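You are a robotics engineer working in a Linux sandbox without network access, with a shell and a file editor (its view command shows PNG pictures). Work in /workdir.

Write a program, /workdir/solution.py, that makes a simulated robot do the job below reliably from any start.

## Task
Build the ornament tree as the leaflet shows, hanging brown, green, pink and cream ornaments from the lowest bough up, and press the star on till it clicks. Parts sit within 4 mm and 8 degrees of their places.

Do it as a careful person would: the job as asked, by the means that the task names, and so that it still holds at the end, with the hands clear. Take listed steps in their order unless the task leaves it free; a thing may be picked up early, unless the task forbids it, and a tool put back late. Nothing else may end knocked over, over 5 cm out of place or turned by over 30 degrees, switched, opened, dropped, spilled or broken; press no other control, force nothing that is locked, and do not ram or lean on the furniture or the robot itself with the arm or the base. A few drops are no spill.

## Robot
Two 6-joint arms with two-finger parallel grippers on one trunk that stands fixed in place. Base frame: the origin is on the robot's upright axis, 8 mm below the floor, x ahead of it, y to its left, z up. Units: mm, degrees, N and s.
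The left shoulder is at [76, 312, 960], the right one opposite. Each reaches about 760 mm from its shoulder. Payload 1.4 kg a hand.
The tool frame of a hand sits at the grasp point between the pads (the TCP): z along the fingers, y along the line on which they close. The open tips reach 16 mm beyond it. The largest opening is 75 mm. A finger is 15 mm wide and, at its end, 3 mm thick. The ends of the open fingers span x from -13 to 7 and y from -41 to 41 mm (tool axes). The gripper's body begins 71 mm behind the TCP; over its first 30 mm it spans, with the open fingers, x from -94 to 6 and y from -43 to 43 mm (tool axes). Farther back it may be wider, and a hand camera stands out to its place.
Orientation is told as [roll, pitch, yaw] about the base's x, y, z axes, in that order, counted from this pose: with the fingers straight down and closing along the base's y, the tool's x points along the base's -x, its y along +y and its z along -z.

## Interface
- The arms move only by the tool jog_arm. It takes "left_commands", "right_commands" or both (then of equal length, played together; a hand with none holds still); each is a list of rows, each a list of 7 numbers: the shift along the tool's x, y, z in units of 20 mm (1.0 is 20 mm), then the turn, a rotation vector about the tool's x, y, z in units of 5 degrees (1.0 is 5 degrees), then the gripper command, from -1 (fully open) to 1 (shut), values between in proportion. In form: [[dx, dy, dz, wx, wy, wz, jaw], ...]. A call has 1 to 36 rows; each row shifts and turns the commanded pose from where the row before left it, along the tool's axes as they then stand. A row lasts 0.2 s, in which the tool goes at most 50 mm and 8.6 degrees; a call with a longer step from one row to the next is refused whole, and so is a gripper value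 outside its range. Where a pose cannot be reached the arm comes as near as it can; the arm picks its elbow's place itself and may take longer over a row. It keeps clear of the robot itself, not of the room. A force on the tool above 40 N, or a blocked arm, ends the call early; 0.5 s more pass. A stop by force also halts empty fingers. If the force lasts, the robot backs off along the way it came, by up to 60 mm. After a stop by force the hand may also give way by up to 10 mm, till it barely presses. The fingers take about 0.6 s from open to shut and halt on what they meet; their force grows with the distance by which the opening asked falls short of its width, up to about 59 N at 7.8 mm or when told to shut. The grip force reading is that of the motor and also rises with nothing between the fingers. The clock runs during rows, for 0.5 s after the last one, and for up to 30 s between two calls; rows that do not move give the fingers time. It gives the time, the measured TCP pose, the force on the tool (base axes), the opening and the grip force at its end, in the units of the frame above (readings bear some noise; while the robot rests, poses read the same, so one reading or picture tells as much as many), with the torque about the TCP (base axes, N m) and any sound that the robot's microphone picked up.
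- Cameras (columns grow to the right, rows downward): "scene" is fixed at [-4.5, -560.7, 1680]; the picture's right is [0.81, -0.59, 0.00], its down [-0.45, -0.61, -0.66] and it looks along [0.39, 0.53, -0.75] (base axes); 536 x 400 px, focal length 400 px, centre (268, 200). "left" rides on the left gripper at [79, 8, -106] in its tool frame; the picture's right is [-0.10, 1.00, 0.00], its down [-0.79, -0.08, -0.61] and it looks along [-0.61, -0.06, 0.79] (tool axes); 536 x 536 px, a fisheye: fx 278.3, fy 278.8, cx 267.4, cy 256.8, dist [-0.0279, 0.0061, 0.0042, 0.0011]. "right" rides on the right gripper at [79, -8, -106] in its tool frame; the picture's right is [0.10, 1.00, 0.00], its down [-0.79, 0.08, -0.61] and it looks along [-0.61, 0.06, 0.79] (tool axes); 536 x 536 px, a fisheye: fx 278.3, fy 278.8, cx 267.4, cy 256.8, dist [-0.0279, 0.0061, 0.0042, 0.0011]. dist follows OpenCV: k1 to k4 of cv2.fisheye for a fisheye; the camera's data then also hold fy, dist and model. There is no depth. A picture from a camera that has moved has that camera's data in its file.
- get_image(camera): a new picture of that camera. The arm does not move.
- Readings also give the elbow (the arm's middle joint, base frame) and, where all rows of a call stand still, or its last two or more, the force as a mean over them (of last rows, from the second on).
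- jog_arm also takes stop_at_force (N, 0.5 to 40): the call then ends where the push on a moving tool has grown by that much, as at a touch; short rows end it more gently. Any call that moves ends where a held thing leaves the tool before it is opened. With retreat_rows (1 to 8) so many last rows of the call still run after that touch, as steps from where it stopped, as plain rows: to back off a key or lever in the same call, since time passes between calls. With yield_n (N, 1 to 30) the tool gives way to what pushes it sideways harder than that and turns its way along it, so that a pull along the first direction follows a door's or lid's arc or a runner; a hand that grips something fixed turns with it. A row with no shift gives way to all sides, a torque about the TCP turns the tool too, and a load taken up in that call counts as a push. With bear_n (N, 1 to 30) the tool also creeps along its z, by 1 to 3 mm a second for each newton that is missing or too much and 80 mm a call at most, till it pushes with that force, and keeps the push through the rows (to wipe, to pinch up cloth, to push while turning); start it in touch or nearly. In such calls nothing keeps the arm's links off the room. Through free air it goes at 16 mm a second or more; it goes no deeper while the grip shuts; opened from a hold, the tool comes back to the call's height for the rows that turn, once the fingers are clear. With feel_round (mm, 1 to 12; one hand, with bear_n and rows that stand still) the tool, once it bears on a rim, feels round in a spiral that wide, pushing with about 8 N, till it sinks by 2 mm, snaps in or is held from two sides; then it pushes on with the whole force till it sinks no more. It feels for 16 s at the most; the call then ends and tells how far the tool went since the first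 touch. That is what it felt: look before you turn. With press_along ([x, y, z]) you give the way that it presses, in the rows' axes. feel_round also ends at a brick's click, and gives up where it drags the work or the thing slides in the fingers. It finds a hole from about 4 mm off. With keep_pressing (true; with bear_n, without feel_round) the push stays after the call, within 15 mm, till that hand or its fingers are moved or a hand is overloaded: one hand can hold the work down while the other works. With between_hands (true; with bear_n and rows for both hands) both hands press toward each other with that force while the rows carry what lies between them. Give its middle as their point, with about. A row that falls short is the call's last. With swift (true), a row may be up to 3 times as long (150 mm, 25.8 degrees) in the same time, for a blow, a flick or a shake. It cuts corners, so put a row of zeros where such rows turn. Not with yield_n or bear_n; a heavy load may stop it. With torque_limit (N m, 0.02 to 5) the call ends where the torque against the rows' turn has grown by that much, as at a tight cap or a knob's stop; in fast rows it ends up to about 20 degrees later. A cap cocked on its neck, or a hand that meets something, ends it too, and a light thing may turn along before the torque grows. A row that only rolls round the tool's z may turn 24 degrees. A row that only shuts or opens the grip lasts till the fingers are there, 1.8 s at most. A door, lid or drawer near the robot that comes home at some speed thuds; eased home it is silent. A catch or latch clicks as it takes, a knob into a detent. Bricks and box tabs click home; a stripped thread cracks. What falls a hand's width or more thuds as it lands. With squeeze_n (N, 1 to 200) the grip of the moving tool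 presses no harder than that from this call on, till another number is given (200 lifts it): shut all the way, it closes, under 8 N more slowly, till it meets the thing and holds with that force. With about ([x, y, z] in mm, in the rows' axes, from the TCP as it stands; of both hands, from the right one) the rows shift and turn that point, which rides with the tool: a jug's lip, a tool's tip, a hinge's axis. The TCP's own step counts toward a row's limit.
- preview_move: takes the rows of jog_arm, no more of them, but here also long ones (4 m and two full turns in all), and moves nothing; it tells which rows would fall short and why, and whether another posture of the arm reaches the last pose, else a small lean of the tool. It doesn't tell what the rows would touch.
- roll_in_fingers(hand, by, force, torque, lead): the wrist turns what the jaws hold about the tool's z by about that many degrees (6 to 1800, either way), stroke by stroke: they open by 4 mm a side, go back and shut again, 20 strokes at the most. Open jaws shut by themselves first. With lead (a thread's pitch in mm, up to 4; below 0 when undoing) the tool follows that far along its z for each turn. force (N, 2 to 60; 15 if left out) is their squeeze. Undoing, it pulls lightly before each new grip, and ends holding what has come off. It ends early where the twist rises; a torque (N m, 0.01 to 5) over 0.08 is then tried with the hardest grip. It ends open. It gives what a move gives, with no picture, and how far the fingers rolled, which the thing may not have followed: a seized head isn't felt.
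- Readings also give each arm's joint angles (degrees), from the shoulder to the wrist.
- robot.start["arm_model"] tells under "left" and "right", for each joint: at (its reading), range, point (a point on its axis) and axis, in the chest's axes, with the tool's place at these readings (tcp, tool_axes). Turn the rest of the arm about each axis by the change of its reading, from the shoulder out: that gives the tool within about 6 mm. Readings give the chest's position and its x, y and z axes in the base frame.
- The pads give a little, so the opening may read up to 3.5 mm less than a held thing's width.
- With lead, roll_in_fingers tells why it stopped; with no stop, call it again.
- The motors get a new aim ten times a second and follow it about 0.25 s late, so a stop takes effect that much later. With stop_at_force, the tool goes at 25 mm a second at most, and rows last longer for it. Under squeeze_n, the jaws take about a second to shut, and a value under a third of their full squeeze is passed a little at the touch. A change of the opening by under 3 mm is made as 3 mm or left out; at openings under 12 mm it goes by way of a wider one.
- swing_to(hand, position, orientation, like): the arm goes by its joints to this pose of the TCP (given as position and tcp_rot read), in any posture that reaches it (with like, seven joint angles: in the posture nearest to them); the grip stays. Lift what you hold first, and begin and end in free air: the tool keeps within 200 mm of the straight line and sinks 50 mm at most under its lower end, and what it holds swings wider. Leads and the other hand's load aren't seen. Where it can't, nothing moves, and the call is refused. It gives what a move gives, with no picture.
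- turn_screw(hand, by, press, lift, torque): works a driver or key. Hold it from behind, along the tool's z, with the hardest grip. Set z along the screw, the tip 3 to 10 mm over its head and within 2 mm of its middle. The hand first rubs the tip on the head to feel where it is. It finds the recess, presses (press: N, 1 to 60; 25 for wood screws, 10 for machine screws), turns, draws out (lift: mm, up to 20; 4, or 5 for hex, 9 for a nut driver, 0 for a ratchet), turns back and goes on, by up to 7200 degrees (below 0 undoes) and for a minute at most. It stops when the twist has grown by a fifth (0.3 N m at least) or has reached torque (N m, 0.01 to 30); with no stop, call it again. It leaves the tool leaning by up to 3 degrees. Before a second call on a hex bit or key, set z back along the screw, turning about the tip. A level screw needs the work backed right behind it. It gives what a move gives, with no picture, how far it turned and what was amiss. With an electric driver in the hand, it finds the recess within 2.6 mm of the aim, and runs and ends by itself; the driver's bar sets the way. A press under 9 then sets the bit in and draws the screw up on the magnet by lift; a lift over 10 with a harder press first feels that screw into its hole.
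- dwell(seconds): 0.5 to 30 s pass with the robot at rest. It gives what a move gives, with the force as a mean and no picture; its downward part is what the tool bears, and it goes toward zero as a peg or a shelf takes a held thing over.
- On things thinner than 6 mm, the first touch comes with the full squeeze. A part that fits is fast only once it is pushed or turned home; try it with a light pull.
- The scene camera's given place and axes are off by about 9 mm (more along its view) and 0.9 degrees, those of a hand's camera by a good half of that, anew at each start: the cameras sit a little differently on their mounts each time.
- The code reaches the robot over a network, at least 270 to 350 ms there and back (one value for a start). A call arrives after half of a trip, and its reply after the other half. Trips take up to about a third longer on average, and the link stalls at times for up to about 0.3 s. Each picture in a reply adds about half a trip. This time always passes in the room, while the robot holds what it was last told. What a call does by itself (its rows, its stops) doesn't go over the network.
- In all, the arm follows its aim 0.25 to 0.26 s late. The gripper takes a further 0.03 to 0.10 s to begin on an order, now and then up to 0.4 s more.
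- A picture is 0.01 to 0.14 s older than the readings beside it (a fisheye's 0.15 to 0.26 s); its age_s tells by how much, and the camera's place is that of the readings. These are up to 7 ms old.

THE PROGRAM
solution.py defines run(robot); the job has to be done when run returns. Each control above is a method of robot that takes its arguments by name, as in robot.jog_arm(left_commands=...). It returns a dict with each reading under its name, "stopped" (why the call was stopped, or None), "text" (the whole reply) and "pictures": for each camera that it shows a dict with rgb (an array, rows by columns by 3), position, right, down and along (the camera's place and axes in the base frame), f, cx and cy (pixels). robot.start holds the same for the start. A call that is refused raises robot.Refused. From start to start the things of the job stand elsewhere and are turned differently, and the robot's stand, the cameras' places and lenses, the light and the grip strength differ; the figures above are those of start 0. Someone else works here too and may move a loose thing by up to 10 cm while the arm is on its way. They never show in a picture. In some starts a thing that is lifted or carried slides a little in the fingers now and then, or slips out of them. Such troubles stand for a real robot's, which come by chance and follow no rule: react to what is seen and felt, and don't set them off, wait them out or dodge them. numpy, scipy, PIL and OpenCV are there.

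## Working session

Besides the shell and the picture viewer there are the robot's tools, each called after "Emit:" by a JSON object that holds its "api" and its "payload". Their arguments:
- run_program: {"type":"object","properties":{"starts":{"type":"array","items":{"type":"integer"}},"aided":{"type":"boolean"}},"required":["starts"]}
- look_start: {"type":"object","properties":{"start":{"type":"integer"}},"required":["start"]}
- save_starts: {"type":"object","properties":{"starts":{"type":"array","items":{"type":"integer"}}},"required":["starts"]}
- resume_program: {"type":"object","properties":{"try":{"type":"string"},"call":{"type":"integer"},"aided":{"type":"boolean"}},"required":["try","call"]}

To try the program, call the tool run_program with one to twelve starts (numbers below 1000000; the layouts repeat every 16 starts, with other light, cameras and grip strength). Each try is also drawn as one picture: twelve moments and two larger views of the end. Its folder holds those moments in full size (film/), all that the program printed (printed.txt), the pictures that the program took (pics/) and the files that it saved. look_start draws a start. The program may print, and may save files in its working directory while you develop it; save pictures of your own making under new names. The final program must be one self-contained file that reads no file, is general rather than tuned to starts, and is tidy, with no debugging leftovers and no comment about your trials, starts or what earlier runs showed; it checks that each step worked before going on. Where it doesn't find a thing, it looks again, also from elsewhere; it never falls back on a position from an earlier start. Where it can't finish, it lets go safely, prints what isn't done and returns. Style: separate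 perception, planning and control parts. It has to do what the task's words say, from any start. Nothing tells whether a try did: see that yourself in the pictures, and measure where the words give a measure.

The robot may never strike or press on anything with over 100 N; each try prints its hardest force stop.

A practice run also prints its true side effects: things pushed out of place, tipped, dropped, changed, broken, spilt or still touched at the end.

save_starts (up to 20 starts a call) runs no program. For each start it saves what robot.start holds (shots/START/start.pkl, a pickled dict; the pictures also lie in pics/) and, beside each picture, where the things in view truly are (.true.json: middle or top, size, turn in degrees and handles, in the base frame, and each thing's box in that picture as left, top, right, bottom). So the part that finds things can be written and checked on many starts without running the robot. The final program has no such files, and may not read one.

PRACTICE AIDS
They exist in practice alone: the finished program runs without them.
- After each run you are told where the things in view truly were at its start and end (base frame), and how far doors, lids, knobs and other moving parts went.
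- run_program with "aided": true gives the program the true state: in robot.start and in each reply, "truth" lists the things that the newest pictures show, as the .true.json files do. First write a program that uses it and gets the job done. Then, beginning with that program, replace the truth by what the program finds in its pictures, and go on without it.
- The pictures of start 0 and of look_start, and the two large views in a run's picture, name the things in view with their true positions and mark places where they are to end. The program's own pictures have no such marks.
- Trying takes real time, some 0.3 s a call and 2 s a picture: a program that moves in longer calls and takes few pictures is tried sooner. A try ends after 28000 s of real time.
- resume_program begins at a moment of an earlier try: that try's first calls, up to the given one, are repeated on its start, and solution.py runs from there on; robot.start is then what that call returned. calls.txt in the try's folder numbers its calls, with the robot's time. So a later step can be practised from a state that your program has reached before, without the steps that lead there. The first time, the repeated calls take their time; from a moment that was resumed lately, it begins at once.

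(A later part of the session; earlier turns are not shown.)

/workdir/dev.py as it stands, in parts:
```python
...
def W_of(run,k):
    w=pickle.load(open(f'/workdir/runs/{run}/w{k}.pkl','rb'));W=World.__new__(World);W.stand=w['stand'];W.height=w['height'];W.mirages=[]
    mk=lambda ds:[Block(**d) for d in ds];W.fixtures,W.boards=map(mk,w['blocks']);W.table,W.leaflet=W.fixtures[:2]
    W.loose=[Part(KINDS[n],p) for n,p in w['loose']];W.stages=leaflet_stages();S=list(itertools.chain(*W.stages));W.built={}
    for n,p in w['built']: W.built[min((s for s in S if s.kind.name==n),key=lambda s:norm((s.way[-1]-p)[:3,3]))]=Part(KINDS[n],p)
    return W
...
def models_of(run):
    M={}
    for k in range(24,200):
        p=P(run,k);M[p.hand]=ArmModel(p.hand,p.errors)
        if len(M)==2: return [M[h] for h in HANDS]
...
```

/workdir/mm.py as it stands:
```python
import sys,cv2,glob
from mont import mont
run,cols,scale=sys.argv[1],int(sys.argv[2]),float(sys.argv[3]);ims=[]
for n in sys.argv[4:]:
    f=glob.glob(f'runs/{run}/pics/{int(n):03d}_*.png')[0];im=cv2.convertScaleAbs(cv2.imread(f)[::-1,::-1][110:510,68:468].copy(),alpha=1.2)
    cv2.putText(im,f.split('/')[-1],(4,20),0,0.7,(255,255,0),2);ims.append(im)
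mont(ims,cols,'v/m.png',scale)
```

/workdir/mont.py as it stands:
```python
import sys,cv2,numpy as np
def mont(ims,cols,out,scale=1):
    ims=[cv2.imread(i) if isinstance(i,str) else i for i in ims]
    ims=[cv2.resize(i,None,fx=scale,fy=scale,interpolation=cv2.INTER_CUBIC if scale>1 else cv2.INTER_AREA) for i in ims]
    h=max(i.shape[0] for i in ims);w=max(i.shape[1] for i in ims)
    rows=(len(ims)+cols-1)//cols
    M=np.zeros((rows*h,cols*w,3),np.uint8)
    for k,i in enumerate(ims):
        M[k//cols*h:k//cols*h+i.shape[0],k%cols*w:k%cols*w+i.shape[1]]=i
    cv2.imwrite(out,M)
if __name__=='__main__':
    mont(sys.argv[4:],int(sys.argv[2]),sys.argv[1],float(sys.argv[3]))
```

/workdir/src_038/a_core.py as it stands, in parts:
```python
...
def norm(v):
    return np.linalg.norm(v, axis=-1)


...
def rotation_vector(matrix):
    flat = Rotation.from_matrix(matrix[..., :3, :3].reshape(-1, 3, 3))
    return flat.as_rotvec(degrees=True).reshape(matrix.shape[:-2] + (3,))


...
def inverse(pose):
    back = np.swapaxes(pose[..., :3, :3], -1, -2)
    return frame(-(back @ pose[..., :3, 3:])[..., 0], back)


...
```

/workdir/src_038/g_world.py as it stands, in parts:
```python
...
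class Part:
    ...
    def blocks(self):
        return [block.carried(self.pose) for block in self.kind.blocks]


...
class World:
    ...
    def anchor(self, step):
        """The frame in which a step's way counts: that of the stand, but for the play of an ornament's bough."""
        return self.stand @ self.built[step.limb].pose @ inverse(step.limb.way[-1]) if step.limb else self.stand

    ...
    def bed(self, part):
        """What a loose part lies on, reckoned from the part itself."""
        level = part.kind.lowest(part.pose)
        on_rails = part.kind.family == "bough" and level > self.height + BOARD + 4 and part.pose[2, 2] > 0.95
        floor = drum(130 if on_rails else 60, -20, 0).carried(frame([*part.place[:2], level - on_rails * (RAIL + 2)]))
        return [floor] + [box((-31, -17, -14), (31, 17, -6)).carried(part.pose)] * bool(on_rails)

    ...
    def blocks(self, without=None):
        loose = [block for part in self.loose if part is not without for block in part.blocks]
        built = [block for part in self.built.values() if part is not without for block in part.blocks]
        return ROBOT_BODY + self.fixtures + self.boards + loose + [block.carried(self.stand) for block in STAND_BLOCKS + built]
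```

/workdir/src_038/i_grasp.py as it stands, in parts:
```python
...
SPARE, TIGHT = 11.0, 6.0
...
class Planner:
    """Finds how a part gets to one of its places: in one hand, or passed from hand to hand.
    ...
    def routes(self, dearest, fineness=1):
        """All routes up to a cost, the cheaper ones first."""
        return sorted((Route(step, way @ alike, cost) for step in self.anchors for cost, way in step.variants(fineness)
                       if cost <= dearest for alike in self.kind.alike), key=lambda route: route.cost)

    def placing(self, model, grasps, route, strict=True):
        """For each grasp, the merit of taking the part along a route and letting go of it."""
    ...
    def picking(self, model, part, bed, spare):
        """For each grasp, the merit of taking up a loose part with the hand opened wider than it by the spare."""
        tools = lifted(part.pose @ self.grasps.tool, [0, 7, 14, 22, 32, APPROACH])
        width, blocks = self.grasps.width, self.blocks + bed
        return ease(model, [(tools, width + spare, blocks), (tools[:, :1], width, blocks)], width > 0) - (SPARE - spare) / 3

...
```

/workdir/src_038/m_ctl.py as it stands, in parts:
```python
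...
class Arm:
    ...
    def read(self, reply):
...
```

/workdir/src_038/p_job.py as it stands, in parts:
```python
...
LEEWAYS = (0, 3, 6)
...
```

```bash
cd /workdir; ls runs/038_start101/pics | grep png | sort -n | tail -85 | sed 's/_left.png/l/;s/_right.png/r/' | tr '\n' ' '; echo; echo; ls runs/038_start98/pics | grep png | sort -n | head -50 | tail -26 | sed 's/_left.png/l/;s/_right.png/r/' | tr '\n' ' '; echo; awk '$1>=60 && $1<=100' runs/038_start98/calls.txt | awk '{printf "%s:%s:%s ", $1,$2,substr($4,1,1)}'; python3 mm.py 038_start101 8 0.5 $(ls runs/038_start101/pics | grep png | sort -n | tail -78 | head -56 | cut -d_ -f1); cp v/m.png v/m2.png; python3 mm.py 038_start98 6 0.6 $(ls runs/038_start98/pics | grep png | sort -n | head -47 | tail -18 | cut -d_ -f1)
```

```text
621l 623l 626r 628r 631r 640r 641l 643r 644l 649r 650l 657l 659l 661l 663l 666l 675l 676r 678l 679r 688r 689l 691r 692l 694r 695l 700r 701l 708l 710l 713r 715r 720l 729l 730r 732l 733r 741l 743l 746r 748r 753l 762l 763r 765l 766r 777r 778l 781r 782l 791l 792r 795l 796r 804l 806l 808l 810l 812l 814l 817l 826l 827r 829l 830r 841r 842l 844r 845l 851r 852l 861l 863l 865l 867l 869l 871l 875l 878l 880l 882l 885l 888l 890l 892l 

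067r 073l 075l 078l 080l 084r 087r 092l 104l 106l 109l 111l 113l 115l 118l 120l 122l 125l 127l 131r 134r 136r 138r 140r 142r 145r 
```

View /workdir/v/m2.png

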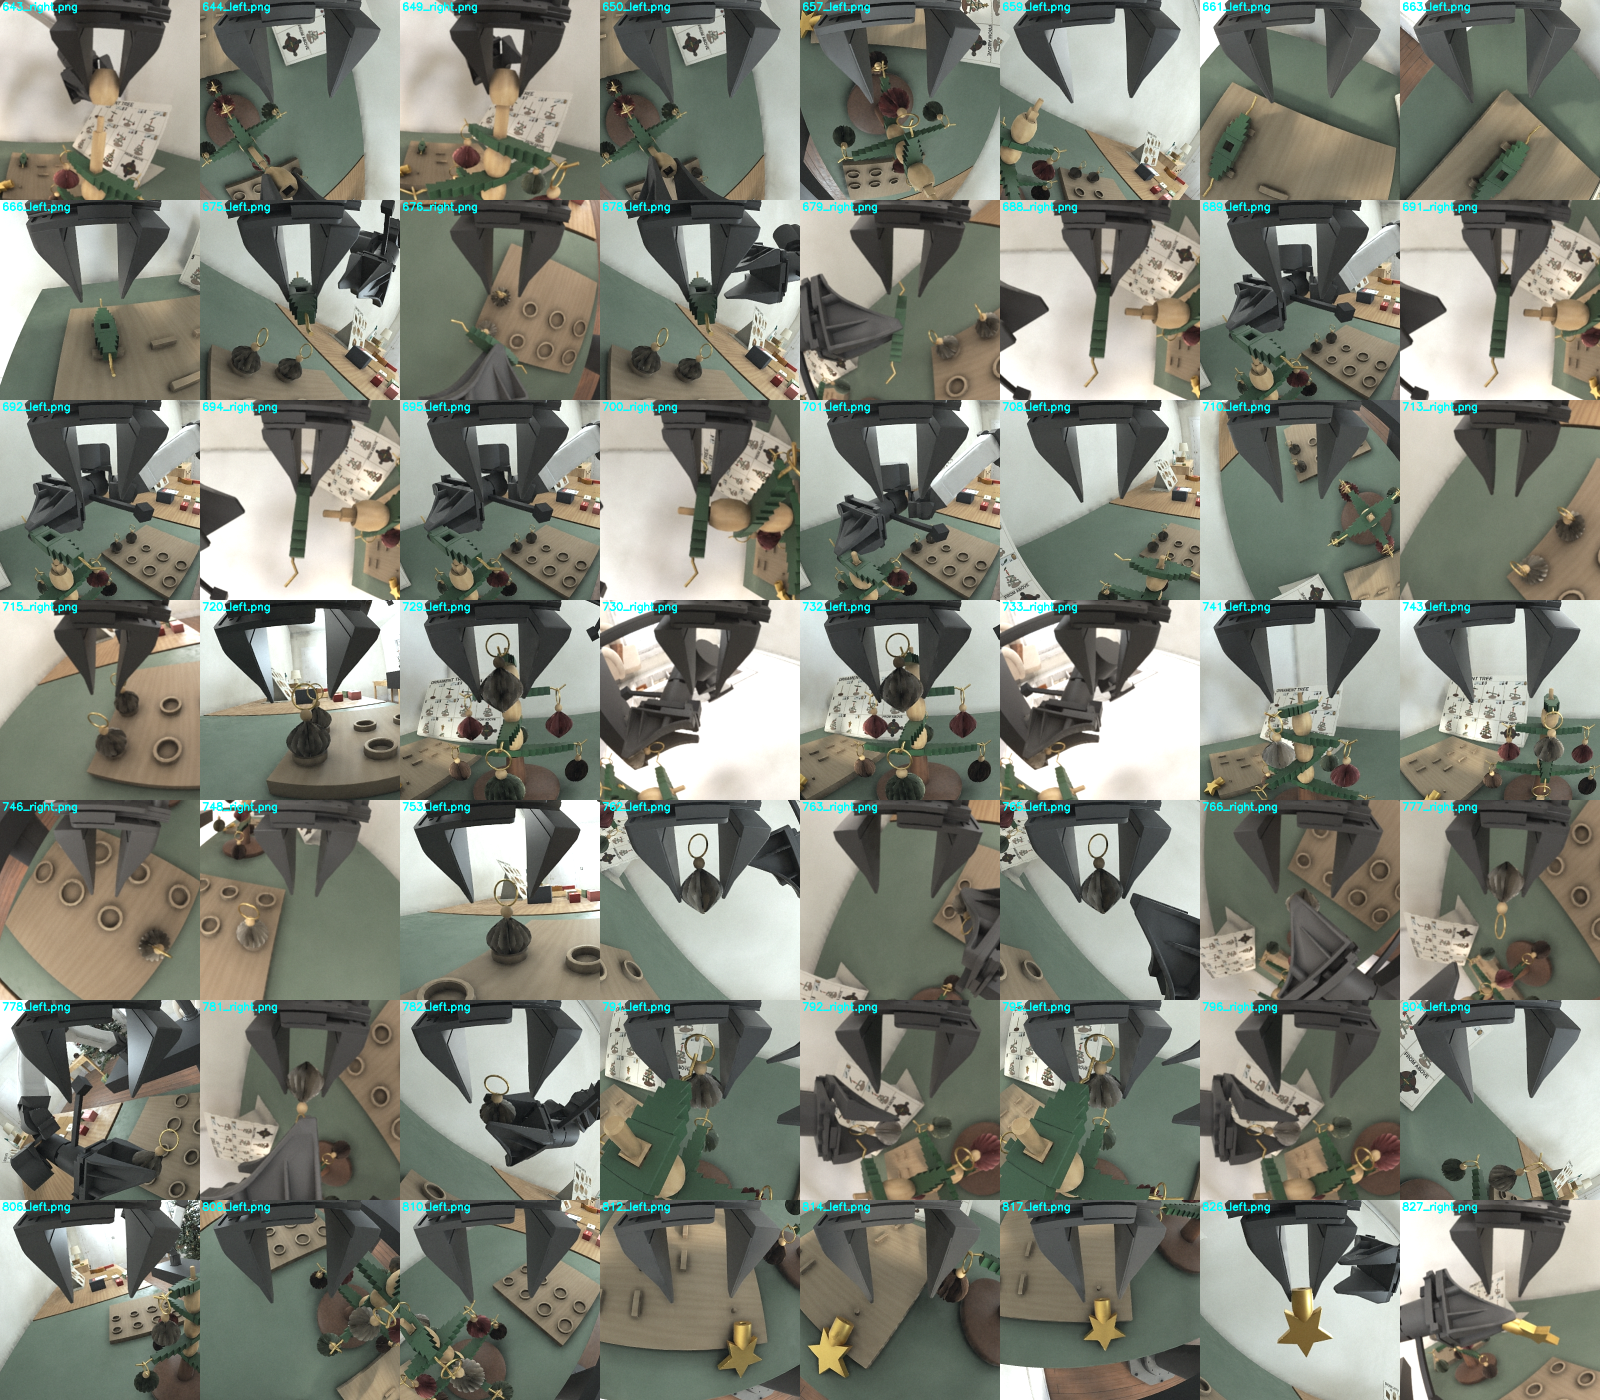

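View /workdir/v/m.png

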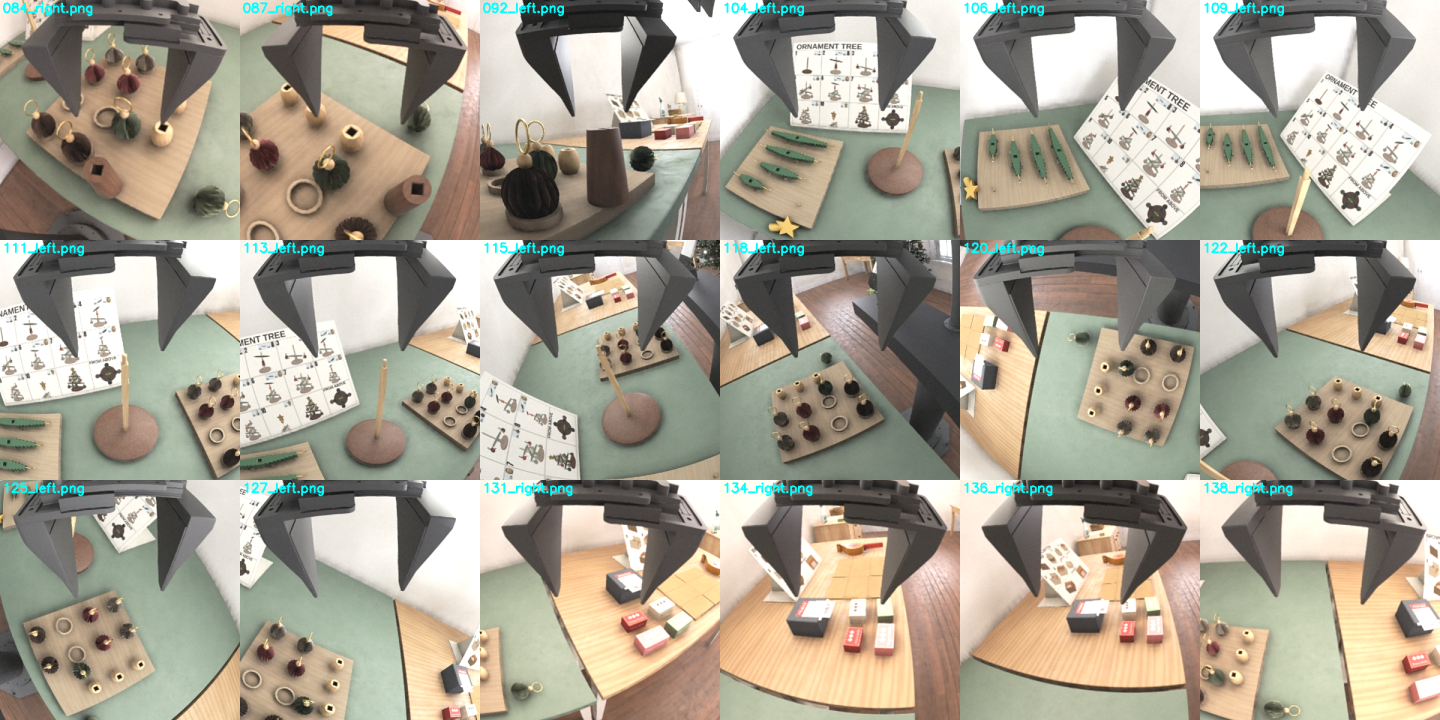

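```bash
cd /workdir && cat > t82.py <<'EOF'
exec(open('dev.py').read())
rng=np.random.default_rng(0)
for run in sys.argv[1:]:
    Ms=models_of(run);row=[]
    for k in (10,11,14,15):
        try: W=W_of(run,k)
        except Exception: continue
        steps=[s for s in W.stages[8 if k<12 else 11] if s not in W.built];c=[p for p in W.loose if p.kind is steps[0].kind]
        if not c: continue
        part=min(c,key=lambda p:norm(p.place-W.stand[:3,3]));o=[];pk=None
        for lw in LEEWAYS:
            pl=Planner(Ms,{x:W.anchor(x) for x in steps},W.blocks(part),W.table,rng,lw)
            pk=pk or {m:np.max([pl.picking(m,part,W.bed(part),sp) for sp in (SPARE,TIGHT)],0) for m in Ms}
            best=-np.inf
            for m in Ms:
                ok=np.flatnonzero(pk[m]>-np.inf)
                for r in pl.routes(lw) if len(ok) else ():
                    if r.cost<-best and (v:=(pk[m][ok]+pl.grasps.carrying[ok]+pl.placing(m,pl.grasps[ok],r)).max())>best: best=v;rv=rotation_vector(inverse(r.step.way[-1])@r.way[-1]@max(part.kind.alike,key=lambda a:np.trace(inverse(r.step.way[-1])@r.way[-1]@a))).round()
            o.append(round(float(best),1))
            if best>-np.inf: o.append(rv.tolist() if lw else '');break
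        row.append(o)
    print(run,*row,flush=True)
EOF
(timeout 100 python3 t82.py 035_start79 035_start81 035_start84 032_start70 032_start72 032_start74 032_start64 > o1 2>&1 &); (timeout 100 python3 t82.py 035_start85 035_start87 035_start89 032_start66 032_start67 032_start75 032_start65 > o2 2>&1 &); for r in runs/035*; do echo $r; awk '/^=====/{k=$2" "$3} /squeeze_n.: (4.0|12)/{if(k~/drop/){printf "  %s %s %s %s", k,$1,$2,$5; for(i=1;i<=NF;i++) if($i=="w") printf " w%s g%s/%s",$(i+1),$(i+3),$(i+4); n=3; print ""; next}} n>0 && / n[0-9]+ /{n--; if(k~/drop/ && $3=="n1"){printf "      %s %s",$2,$3; for(i=1;i<=NF;i++) if($i=="w") printf " w%s g%s/%s\n",$(i+1),$(i+3),$(i+4)}}' $r/log.txt | tr '\n' ';' | sed 's/  */ /g'; echo; done; awk '$1>=700 && $1<=740' runs/038_start101/calls.txt | awk '{printf "%s:%s:%s ", $1,$2,substr($4,1,1)}'; python3 mm.py 038_start101 4 1 729 762 765 766 777 781 782 791; sleep 45; cat o1 o2
```

```text
runs/035_start79
 pink drop 1402 l 4.0} w40.2 g5.7/0.1; pink drop 1484 r 4.0} w40.2 g0.1/4.5; cream drop 1829 l 4.0} w40.8 g3.7/0.0; cream drop 1922 l 4.0} w39.7 g9.8/0.0; r n1 w58.1 g6.6/0.1; cream drop 1985 r 4.0} w40.2 g6.0/7.2; l n1 w55.4 g0.0/6.5; cream drop 2034 l 4.0} w41.3 g5.4/7.0; r n1 w55.1 g4.4/0.1;
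runs/035_start80

runs/035_start81
 pink drop 1672 r 4.0} w40.3 g0.1/4.7; pink drop 1776 r 4.0} w40.3 g0.0/8.9; l n1 w58.4 g0.1/7.8; pink drop 1806 l 4.0} w41.6 g6.4/7.1; pink drop 1808 l 12} w39.3 g9.4/8.7; pink drop 1810 l 4.0} w39.9 g8.2/7.8; r n1 w55.1 g6.6/0.2; pink drop 1846 r 4.0} w41.2 g6.0/5.2; l n1 w54.5 g0.0/2.6; cream drop 2340 r 4.0} w39.9 g0.1/4.1; cream drop 2431 r 4.0} w39.6 g0.1/2.9; l n1 w57.8 g0.1/6.1; cream drop 2482 l 4.0} w40.6 g7.3/7.0; r n1 w55.4 g4.3/0.0;
runs/035_start84
 pink drop 1498 l 4.0} w40.3 g5.5/0.1; pink drop 1589 l 4.0} w40.0 g8.0/0.0; cream drop 1966 l 4.0} w40.0 g4.5/0.0; cream drop 2054 l 4.0} w39.6 g9.2/0.0;
runs/035_start85
 pink drop 1579 l 4.0} w39.8 g4.0/0.0; pink drop 1666 r 4.0} w40.0 g0.1/4.1; cream drop 2011 l 4.0} w40.0 g5.3/0.1; cream drop 2112 l 4.0} w40.5 g5.9/0.0; r n1 w58.0 g5.3/0.0; cream drop 2150 r 4.0} w42.8 g5.3/4.1; cream drop 2151 r 12} w40.8 g7.8/7.5; cream drop 2152 r 4.0} w41.0 g7.4/8.2; l n1 w54.8 g0.1/6.4; cream drop 2192 l 4.0} w42.5 g4.8/6.2; cream drop 2193 l 12} w41.0 g8.9/9.2; cream drop 2195 l 4.0} w41.2 g8.2/7.9; r n1 w55.0 g5.1/0.1;
runs/035_start86

runs/035_start87
 pink drop 1519 r 4.0} w40.5 g0.1/5.5; pink drop 1604 l 4.0} w40.3 g4.7/0.2; cream drop 1950 l 4.0} w40.0 g5.0/0.1; r n1 w58.1 g4.9/0.0; cream drop 1986 r 4.0} w42.7 g4.5/3.1; cream drop 1988 r 12} w40.3 g1.4/11.9; cream drop 1989 r 4.0} w39.8 g7.9/7.9; l n1 w55.0 g0.1/6.5; cream drop 2023 l 4.0} w40.3 g6.2/6.9; r n1 w54.6 g3.9/0.0; cream drop 2116 r 4.0} w40.5 g0.0/13.0; l n1 w57.9 g0.0/7.5; cream drop 2144 l 4.0} w42.9 g5.1/7.0; cream drop 2146 l 12} w41.4 g7.0/6.6; cream drop 2147 l 4.0} w41.4 g7.6/7.2; r n1 w54.8 g5.2/0.1; cream drop 2179 r 4.0} w40.0 g5.1/8.7; l n1 w55.0 g0.1/7.5; cream drop 2269 r 4.0} w40.3 g0.1/3.9; r n1 w55.2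 g0.0/0.0;
runs/035_start89
 pink drop 1413 l 4.0} w40.6 g3.8/0.0; pink drop 1496 r 4.0} w40.2 g0.0/6.9; cream drop 1846 r 4.0} w40.2 g0.1/3.8; cream drop 1935 r 4.0} w40.6 g0.0/3.9; l n1 w58.1 g0.1/2.9; cream drop 1973 l 4.0} w40.2 g4.8/4.7; r n1 w54.6 g4.1/0.0; cream drop 2055 l 4.0} w39.8 g7.5/0.1; l n1 w39.8 g7.3/0.1; l n1 w55.0 g0.1/0.0;
700:1970.5:g 701:1970.9:g 702:1978.8:j 703:1979.1:g 704:1979.6:g 705:1982.2:j 706:1984.2:j 707:1986.1:j 708:1987.6:j 709:1988.8:j 710:1992.4:j 711:1999.2:j 712:2001.0:j 713:2002.5:j 714:2009.5:j 715:2009.8:g 716:2010.3:g 717:2020.3:j 718:2021.3:j 719:2021.6:g 720:2022.0:g 721:2024.7:j 722:2026.0:j 723:2028.7:j 724:2029.9:j 725:2033.5:j 726:2037.6:j 727:2042.6:j 728:2048.1:j 729:2048.4:g 730:2048.8:g 731:2054.4:j 732:2054.8:g 733:2055.2:g 734:2060.3:j 735:2061.9:j 736:2062.9:j 737:2064.9:j 738:2070.3:j 739:2078.7:j 740:2083.3:j 035_start79 [-1.5, ''] [-1.6, ''] [-1.6, ''] [-inf, -inf, -10.1, [-40.0, 20.0, -16.0]]
035_start81 [-1.5, ''] [-inf, -inf, -6.4, [40.0, -0.0, -0.0]] [-1.5, ''] [-inf, -inf, -7.0, [-40.0, -20.0, 0.0]]
035_start84 [-1.8, ''] [-2.3, ''] [-1.5, ''] [-inf, -3.5, [20.0, -0.0, 0.0]]
032_start70 [-1.9, ''] [-inf, -inf, -inf] [-inf, -4.9, [0.0, 0.0, -16.0]] [-inf, -inf, -inf]
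Traceback (most recent call last):
  File "/workdir/t82.py", line 4, in <module>
    Ms=models_of(run);row=[]
  File "<string>", line 110, in models_of
  File "<string>", line 86, in P
  File "<string>", line 60, in P
  File "<string>", line 21, in pics
FileNotFoundError: [Errno 2] No such file or directory: '/workdir/runs/032_start72/p24.pkl'
035_start85 [-2.4, ''] [-1.5, ''] [-1.9, ''] [-inf, -inf, -8.8, [60.0, 0.0, 0.0]]
035_start87 [-1.8, ''] [-1.5, ''] [-inf, -5.0, [-20.0, 0.0, 0.0]] [-inf, -inf, -7.9, [40.0, -20.0, -16.0]]
035_start89 [-2.2, ''] [-2.0, ''] [-1.5, ''] [-inf, -inf, -inf]
Traceback (most recent call last):
  File "/workdir/t82.py", line 4, in <module>
    Ms=models_of(run);row=[]
  File "<string>", line 110, in models_of
  File "<string>", line 86, in P
  File "<string>", line 60, in P
  File "<string>", line 21, in pics
FileNotFoundError: [Errno 2] No such file or directory: '/workdir/runs/032_start66/p24.pkl'
```

View /workdir/v/m.png

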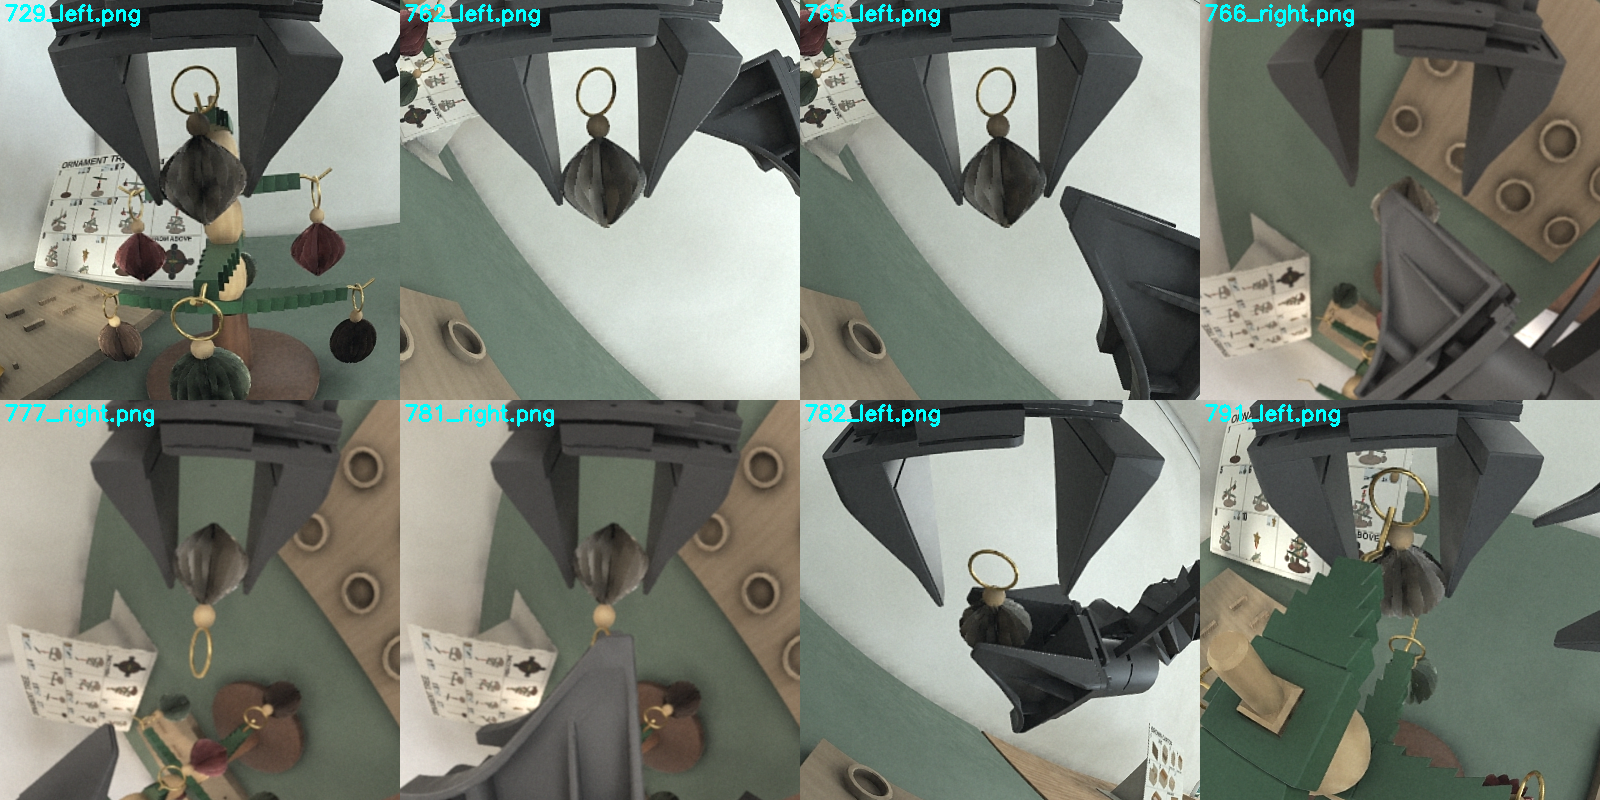

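```bash
cd /workdir && cat src/y6.py | cut -c1-200; ls -d runs/033*; grep -h -i "crack" runs/0{28,30,32,33,34,35}*/log.txt | cut -c1-230; grep -i -B8 -A2 "crack" runs/032_start70/log.txt | sed 's/lead \[[^]]*\]//' | cut -c1-170; for r in runs/033*; do echo $r; awk '/=====.*drop/{f=1} f' $r/log.txt | grep " n[0-9] " | sed 's/\[[^]]*\] lead \[[^]]*\] F \[[^]]*\]//; s/.squeeze_n.: //' | cut -c1-70 | sed 's/  */ /g' | tr '\n' ';' | cut -c1-2500; echo; done
```

```text
def _run(robot):
    B=Builder(robot);B.survey(0);W=B.world;S=leaflet_stages();rng=np.random.default_rng(int(W.stand[0,3]*100))
    def rep(tag,arm):
        r=arm.reply;c='crack' in r['text']
        print('EXP',tag,'w',r['left_grip_width'],r['right_grip_width'],'g',r['left_grasp_force'],r['right_grasp_force'],'F',np.round(r['left_force']),np.round(r['right_force']),'CRACK'*c);return c
    lg=B.let_go;gr=B.grip;m0=rng.integers(5)
    for i in range(8):
        try:
            st=S[2+3*(3-i%4)];mode=(i+m0)%5;part=min((p for p in W.loose if p.kind is st[0].kind),key=lambda p:p.refusals)
            if not B.examine(part): continue
            pl=Planner([a.model for a in B.arms],{s:W.stand for s in st},W.blocks(part),W.table,B.random)
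            _,model,grasp,spare=pl.pick(part,W.bed(part));arm=B.arms[model.side<0];B.take(arm,part,grasp,spare);print('EXP ====',part.kind.name,mode);rep('held',arm)
            if mode==0:
                for f in [*range(5,21),23,26,30,35,40,50]:
                    arm.shut(f);c=rep(f'one {f}',arm);arm.jog(arm.still(4))
                    if c or 'crack' in arm.reply['text'] and rep('later',arm): break
            else:
                def let_go(g):
                    t=B.other(g);rep('both',t);t.jog(t.still(5));rep('wait',t)
                    if mode==1:
                        for f in range(5,21):
                            t.shut(f);c=rep(f'taker {f}',t);g.shut(f)
                            if rep(f'giver {f}',g) or c: break
                    if mode==2:
                        for k in range(8):
                            t.jog([[0,0.1,0,0,0,0,1.]])
                            if rep(f'side {2*k+2}',t): break
                    if mode==3:
                        for k in range(8):
                            t.jog([[0,0,0.1,0,0,0,1.]])
                            if rep(f'ahead {2*k+2}',t): break
                    g.load=None;g.open_to(55);rep('opened',g);lg(g)
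                def grip(t,k,g):
                    if mode==4: d=rng.uniform(4,8);t.jog([[0,d/20,0,0,0,0,t.jaw]]);print('EXP offset',d)
                    gr(t,k,g)
                B.let_go=let_go;B.grip=grip
                pl=Planner([a.model for a in B.arms],{s:W.stand for s in st},W.blocks(),W.table,B.random)
                m=next(pl.meetings(arm.model,arm.hold,pl.grasps.carrying+B.random.random(len(pl.grasps.tool))));B.hand_over(arm,pl,m)
            B.let_go=lg;B.grip=gr;B.put_down(B.holder);W.loose[-1].refusals=9
        except (Setback,TypeError,StopIteration,ValueError,AttributeError) as e:
            print('EXP setback',repr(e));B.let_go=lg;B.grip=gr
            for a in B.arms: a.load=None;a.open_to(75)
runs/033_start1
runs/033_start70
runs/033_start9
!!1919 r n1  [ 447.9   61.  1116.4] lead [-1.9 -0.4  3.   0.2  0.2 -0.1] F [-0. -0. -2.] w 55.0 heard: crack
!!307 r n1 {'squeeze_n': 23.0} [ 487.5 -274.   814.4] lead [-0.5 -0.7 -0.4 -0.   0.1 -0.2] F [ 0. -0. -1.] w 35.0 heard: crack
EXP one 23 w 54.5 35.0 g 0.0 18.9 F [1. 1. 1.] [ 0. -0. -1.] CRACK
!!232 l n1 {'squeeze_n': 30.0} [594.8 -14.2 832.9] lead [-0.7 -0.   0.2 -0.3  0.1  0. ] F [-0.  1.  0.] w 33.4 heard: crack
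EXP one 30 w 33.4 75.0 g 27.8 0.1 F [-0.  1.  0.] [ 1. -0. -0.] CRACK
!!774 l n1 {'squeeze_n': 23.0} [522.8 -28.5 830.1] lead [-1.6  0.   0.6 -0.4 -0.4 -0. ] F [ 1. -0. -0.] w 33.8 heard: crack
EXP one 23 w 33.8 55.4 g 18.3 0.0 F [ 1. -0. -0.] [0. 0. 1.] CRACK
!!280 r n1 {'squeeze_n': 18.0} [ 430.8 -301.7  831.9] lead [ 0.6 -0.5  0.5 -0.1 -0.  -0.1] F [ 1.  0. -1.] w 35.9 heard: crack
EXP one 18 w 58.0 35.9 g 0.1 13.9 F [ 0. -1. -1.] [ 1.  0. -1.] CRACK
   inhand [-0.1 -0.1 -0.  -0.5 -0.6  0.2] discord [ 6.   0.  -1.7]
   trip 5 0 top 1208.0 
  1907 l n36  [ 629.2  173.8 1043.9]  F [4. 0. 1.] w 58.2 
  1911 l n14  [ 422.2  108.5 1119.4]  F [-4.  1. -1.] w 58.2 
shot 94 hand_over 0.81 pink0.69 wood0.75 wire0.91 | 0.23 grey0.24
   inhand [ 0.1 -0.2 -0.4 -0.2  0.2 -0.4] discord [-1.  -4.4  1.9]
  1914 l n6  [ 441.8   71.7 1118. ]  F [ 2. -1.  1.] w 58.2 
  1917 l n1 {'squeeze_n': 4.0} [ 442.3   71.7 1118. ]  F [ 0. -0.  1.] w 39.3 
!!1919 r n1  [ 447.9   61.  1116.4]  F [-0. -0. -2.] w 55.0 heard: crack
  1923 r n14  [ 456.3  -42.  1106.6]  F [-3.  1.  0.] w 55.0 
ROUTE left 0.0
runs/033_start1

runs/033_start70

runs/033_start9
```

```bash
cd /workdir && for r in runs/033*; do echo $r; grep EXP $r/log.txt | awk '/====/{f=($0~/drop/)} f' | sed 's/EXP //; s/ F .*\]//' | tr '\n' ';' | sed 's/====/\n==/g' | cut -c1-1500; echo; done; sed -n '/^  18[3-9][0-9] /p' runs/032_start70/log.txt | grep squeeze | cut -c1-200;  sed -n '/^  19[2-4][0-9] /p' runs/032_start70/log.txt | sed 's/lead \[[^]]*\]//' | head -5
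```

```text
runs/033_start1

== cream drop 4;held w 75.0 41.0 g 0.1 3.4 ;offset 5.186740401904677;both w 39.8 41.8 g 7.6 7.4 ;wait w 39.8 41.8 g 7.8 8.3 ;opened w 39.5 54.8 g 6.9 0.0 ;
== pink drop 0;held w 54.5 39.5 g 0.1 7.6 ;one 5 w 54.5 39.5 g 0.0 7.3 ;one 6 w 54.5 39.5 g 0.1 6.7 ;one 7 w 54.5 39.5 g 0.0 7.3 ;one 8 w 54.5 39.5 g 0.0 7.7 ;one 9 w 54.5 39.5 g 0.0 7.1 ;one 10 w 54.5 39.5 g 0.0 7.8 ;one 11 w 54.5 39.5 g 0.1 6.7 ;one 12 w 54.5 39.5 g 0.0 7.3 ;one 13 w 54.5 38.5 g 0.1 12.0 ;one 14 w 54.5 38.5 g 0.0 11.4 ;one 15 w 54.5 38.5 g 0.0 11.8 ;one 16 w 54.5 38.5 g 0.1 11.7 ;one 17 w 54.5 38.0 g 0.0 14.3 ;one 18 w 54.5 38.0 g 0.0 14.7 ;one 19 w 54.5 37.5 g 0.0 15.8 ;one 20 w 54.5 36.5 g 0.0 15.9 ;one 23 w 54.5 35.0 g 0.0 18.9 CRACK;
== cream drop 3;held w 54.5 40.0 g 0.0 4.8 ;both w 41.8 40.0 g 4.0 4.6 ;wait w 41.8 40.0 g 3.2 4.4 ;ahead 2 w 41.8 40.0 g 3.8 4.5 ;ahead 4 w 41.8 40.0 g 3.6 4.0 ;ahead 6 w 41.8 40.0 g 3.3 4.5 ;ahead 8 w 41.8 40.0 g 3.2 4.7 ;ahead 10 w 41.8 40.0 g 3.4 4.3 ;ahead 12 w 41.8 40.0 g 3.7 4.0 ;ahead 14 w 41.8 40.0 g 3.2 4.4 ;ahead 16 w 41.8 40.0 g 4.3 3.9 ;opened w 41.5 55.0 g 2.8 0.0 ;setback Setback('found no place to put the cream drop down');
== pink drop 4;held w 74.5 38.8 g 0.0 8.2 ;offset 4.187523568363604;both w 41.0 39.0 g 6.9 7.4 ;wait w 41.0 39.0 g 6.4 7.3 ;opened w 40.2 55.0 g 3.9 0.0 ;

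runs/033_start70

== cream drop 0;held w 40.0 75.0 g 6.1 0.1 ;one 5 w 40.0 75.0 g 5.9 0.0 ;one 6 w 40.0 75.0 g 5.3 0.0 ;one 7 w 40.0 75.0 g 5.8 0.0 ;one 8 w 40.0 75.0 g 5.2 0.0 ;one 9 w 40.0 75.0 g 5.3 0.1 ;one 10 w 39.6 75.0 g 7.9 0.0 ;one 11 w 39.6 75.0 g 8.2 0.0 ;one 12 w 39.6 75.0 g 7.8 0.1 ;one 13 w 39.3 75.0 g 9.0 0.0 ;one 14 w 38.5 75.0 g 12.0 0.1 ;one 15 w 38.5 75.0 g 12.2 0.1 ;one 16 w 38.5 75.0 g 12.3 0.0 ;one 17 w 38.2 75.0 g 14.0 0.0 ;one 18 w 38.2 75.0 g 13.7 0.0 ;one 19 w 37.6 75.0 g 18.0 0.1 ;one 20 w 37.5 75.0 g 17.1 0.2 ;one 23 w 37.0 75.0 g 19.4 0.0 ;one 26 w 35.4 75.0 g 22.8 0.0 ;one 30 w 33.4 75.0 g 27.8 0.1 CRACK;
== pink drop 1;held w 55.0 41.1 g 0.1 4.3 ;both w 42.8 41.1 g 3.9 4.5 ;wait w 42.8 41.1 g 3.7 4.3 ;taker 5 w 42.8 41.1 g 4.6 4.3 ;giver 5 w 42.8 41.1 g 4.2 4.1 ;taker 6 w 42.8 41.1 g 3.6 4.3 ;giver 6 w 42.8 41.1 g 3.8 3.8 ;taker 7 w 39.6 42.0 g 9.5 9.1 ;giver 7 w 39.6 42.1 g 10.3 9.5 ;taker 8 w 39.6 42.1 g 9.8 9.2 ;giver 8 w 39.6 42.1 g 9.7 9.2 ;taker 9 w 39.6 42.1 g 10.0 9.6 ;giver 9 w 39.6 42.1 g 9.7 9.2 ;taker 10 w 39.6 42.1 g 9.9 10.0 ;giver 10 w 39.6 42.1 g 9.9 9.3 ;taker 11 w 39.6 42.1 g 9.5 9.6 ;giver 11 w 39.6 42.1 g 9.8 9.3 ;taker 12 w 39.6 42.1 g 10.0 9.0 ;giver 12 w 39.6 42.1 g 9.8 9.2 ;taker 13 w 39.6 42.1 g 9.7 9.9 ;giver 13 w 39.6 42.1 g 10.2 9.3 ;taker 14 w 39.6 42.1 g 9.2 9.4 ;giver 14 w 39.6 42.1 g 9.7 9.3 ;taker 15 w 39.6 42.1 g 9.9 9.5 ;giver 15 w 39.6 42.1 g 10.2 9.8 ;taker 16 w 38.2 42.4 g 12.6 11.4 ;giver 16 w 37.6 40.6 g 13.3 12.7 ;taker 17 w 37.2 40.0 g 13.3 13.7 ;giver 17 w 36.8 39.6 g 13.9 13.9 ;taker 18 w 36.6 39.1 g 14.6 13.7 ;giver 18 w 36.6 38.9 g 14.3 14.7 ;taker 19 w 36.1 38.9 g 15.6 14.7 ;giver 19 w 36.1 38.4 g 15.1 15.9 ;taker 20 w 35.9 38.2 g 15.9 16.1 ;giver 20 w 35.9 38.2 g 15.8 15.6 ;opened w 35.4 55.4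 g 16.1 0.1 ;
== cream drop 4;held w 40.4 55.4 g 3.9 0.1 ;offset 5.353986861309626;both w 40.5 41.5 g 4.9 4.5 ;wait w 40.5 41.5 g 4.8 4.3 ;opened w 54.4 41.4 g 0.0 4.3 ;
== pink drop 0;held w 40.0 55.4 g 5.2 0.0 ;one 5 w 40.0 55.4 g 5.5 0.0 ;one 6 w 40.0 55.4 g 5.4 0.0 ;one 7 w 40.0 55.4 g 4.9 0.2 ;one 8 w 40.0 55.4 g 5.6 0.1 ;one 9 w 38.5 55.4 g 11.0 0.0 ;one 10 w 38.5 55.4 g 10.3 0.1 ;one 11 w 38.5 55.4 g 11.1 0.0 ;one 12 w 38.5 55.4 g 10.9 0.0 ;one 13 w 38.5 55.4 g 10.8 0.0 ;one 14 w 38.5 55.4 g 10.7 0.1 ;one 15 w 38.1 55.4 g 13.5 0.1 ;one 16 w 38.1 55.4 g 13.5 0.0 ;one 17 w 38.1 55.4 g 13.1 0.1 ;one 18 w 37.6 55.4 g 13.3 0.0 ;one 19 w 36.1 55.4 g 16.1 0.0 ;one 20 w 35.2 55.4 g 16.5 0.0 ;one 23 w 33.8 55.4 g 18.3 0.0 CRACK;

runs/033_start9

== cream drop 4;held w 75.0 38.4 g 0.1 4.0 ;
== pink drop 0;held w 58.0 40.7 g 0.1 4.3 ;one 5 w 58.0 40.7 g 0.0 4.2 ;one 6 w 58.0 40.7 g 0.1 3.8 ;one 7 w 58.0 40.7 g 0.0 5.2 ;one 8 w 58.0 39.7 g 0.0 8.4 ;one 9 w 58.0 39.7 g 0.1 8.5 ;one 10 w 58.0 39.7 g 0.1 8.7 ;one 11 w 58.0 39.7 g 0.0 8.4 ;one 12 w 58.0 39.7 g 0.0 8.6 ;one 13 w 58.0 38.9 g 0.0 11.6 ;one 14 w 58.0 38.9 g 0.1 11.7 ;one 15 w 58.0 38.9 g 0.0 11.9 ;one 16 w 58.0 37.8 g 0.0 12.8 ;one 17 w 58.0 37.0 g 0.1 13.1 ;one 18 w 58.0 35.9 g 0.1 13.9 CRACK;
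== cream drop 3;held w 55.2 40.3 g 0.0 4.6 ;both w 41.4 40.3 g 4.2 3.8 ;wait w 41.4 40.3 g 3.9 4.2 ;ahead 2 w 41.4 40.3 g 3.7 4.2 ;ahead 4 w 41.4 40.3 g 4.4 4.5 ;ahead 6 w 41.4 40.3 g 3.7 4.2 ;ahead 8 w 41.2 40.1 g 3.6 2.7 ;ahead 10 w 41.2 40.1 g 3.1 3.4 ;ahead 12 w 41.2 40.1 g 2.5 2.5 ;ahead 14 w 39.1 39.5 g 7.3 2.6 ;ahead 16 w 39.1 39.7 g 6.8 2.8 ;opened w 39.1 54.6 g 6.2 0.0 ;
== pink drop 4;held w 54.8 39.9 g 0.1 5.3 ;offset 7.813169441149261;both w 41.4 39.9 g 4.0 4.6 ;wait w 41.4 39.9 g 4.0 4.6 ;opened w 41.2 54.8 g 2.7 0.1 ;

  1837 l n1 {'squeeze_n': 4.0} [412.6 288.8 771.2] lead [-0.1 -0.2  0.4  0.1 -0.1  0.1] F [ 0.  1. -0.] w 41.1 
  1876 r n1 {'squeeze_n': 4.0} [374.   58.3 944.4] lead [-2.2 -0.2  1.4 -0.   0.5 -0.1] F [ 1. -1.  2.] w 40.8 
  1923 r n14  [ 456.3  -42.  1106.6]  F [-3.  1.  0.] w 55.0 
  1930 r n29  [ 225.3 -434.5 1099.1]  F [1. 0. 1.] w 55.0 
  1935 l n19  [518.1 118.3 907. ]  F [-8.  3.  0.] w 37.8 
  1941 r n24  [448.6  62.5 983.3]  F [-0.  1.  1.] w 55.0 
  1947 l n2  [514.2 121.3 911.7]  F [ 3. -1.  1.] w 37.8 
```

```bash
cd /workdir; cat src/[a-z]_*.py | cmp - solution.py && echo same; wc -l solution.py; python3 -m py_compile solution.py && echo ok; ls | head -80
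```

```text
same
2920 solution.py
ok
G12.pkl
__pycache__
ba0.pkl
ba0.py
ba1.pkl
ba1.py
ba1b.py
ba2.py
ba2b.py
cal
dev.py
dev030.py
dm.py
ed.py
ev.sh
fin.py
kin.py
lg.sh
mk.sh
mkcal.py
mkfind.py
mkres.py
mkworld.py
mm.py
mont.py
o1
o2
par.sh
pics
rb.py
runs
shots
shp.py
sl.sh
solution.py
src
src_028
src_030
src_033
src_035
src_036
src_038
src_ctx10a
src_ctx11a
src_ctx12a
src_ctx4a
src_ctx5
src_ctx6
src_ctx8a
src_ctx9a
start0
t1.py
t10.py
t11.py
t12.py
t13.py
t14.py
t15.py
t16.py
t17.py
t18.py
t19.py
t2.py
t20.py
t21.py
t22.py
t23.py
t24.py
t3.py
t4.py
t5.py
t52.py
t52b.py
t52o.py
t53.py
t54.py
t55.py
t56.py
t57.py
```

```bash
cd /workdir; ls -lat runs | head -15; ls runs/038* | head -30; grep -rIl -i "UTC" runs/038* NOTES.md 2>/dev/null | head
```

```text
total 1404
drwxr-xr-x  24 agent agent  4096 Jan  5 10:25 ..
drwxr-xr-x   4 agent agent  4096 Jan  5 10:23 038_start96
drwxr-xr-x   4 agent agent  4096 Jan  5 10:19 038_start103
drwxr-xr-x   4 agent agent  4096 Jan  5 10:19 038_start102
drwxr-xr-x   4 agent agent  4096 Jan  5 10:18 038_start97
drwxr-xr-x   4 agent agent  4096 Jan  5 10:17 038_start95
drwxr-xr-x   4 agent agent  4096 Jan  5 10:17 038_start101
drwxr-xr-x   4 agent agent  4096 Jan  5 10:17 038_start100
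drwxr-xr-x   4 agent agent  4096 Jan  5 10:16 038_start99
drwxr-xr-x   4 agent agent  4096 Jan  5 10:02 038_start98
drwxr-xr-x 168 agent agent  4096 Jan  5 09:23 .
drwxr-xr-x   4 agent agent  4096 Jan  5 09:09 037_start79
drwxr-xr-x   4 agent agent  4096 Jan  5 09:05 037_start84
drwxr-xr-x   4 agent agent  4096 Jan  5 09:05 037_start87
runs/038_start100:
calls.txt
film
film.png
pics
printed.txt
solution.py

runs/038_start101:
calls.txt
film
film.png
pics
printed.txt
solution.py

runs/038_start102:
calls.txt
film
film.png
pics
printed.txt
solution.py

runs/038_start103:
calls.txt
film
film.png
pics
printed.txt
NOTES.md
```

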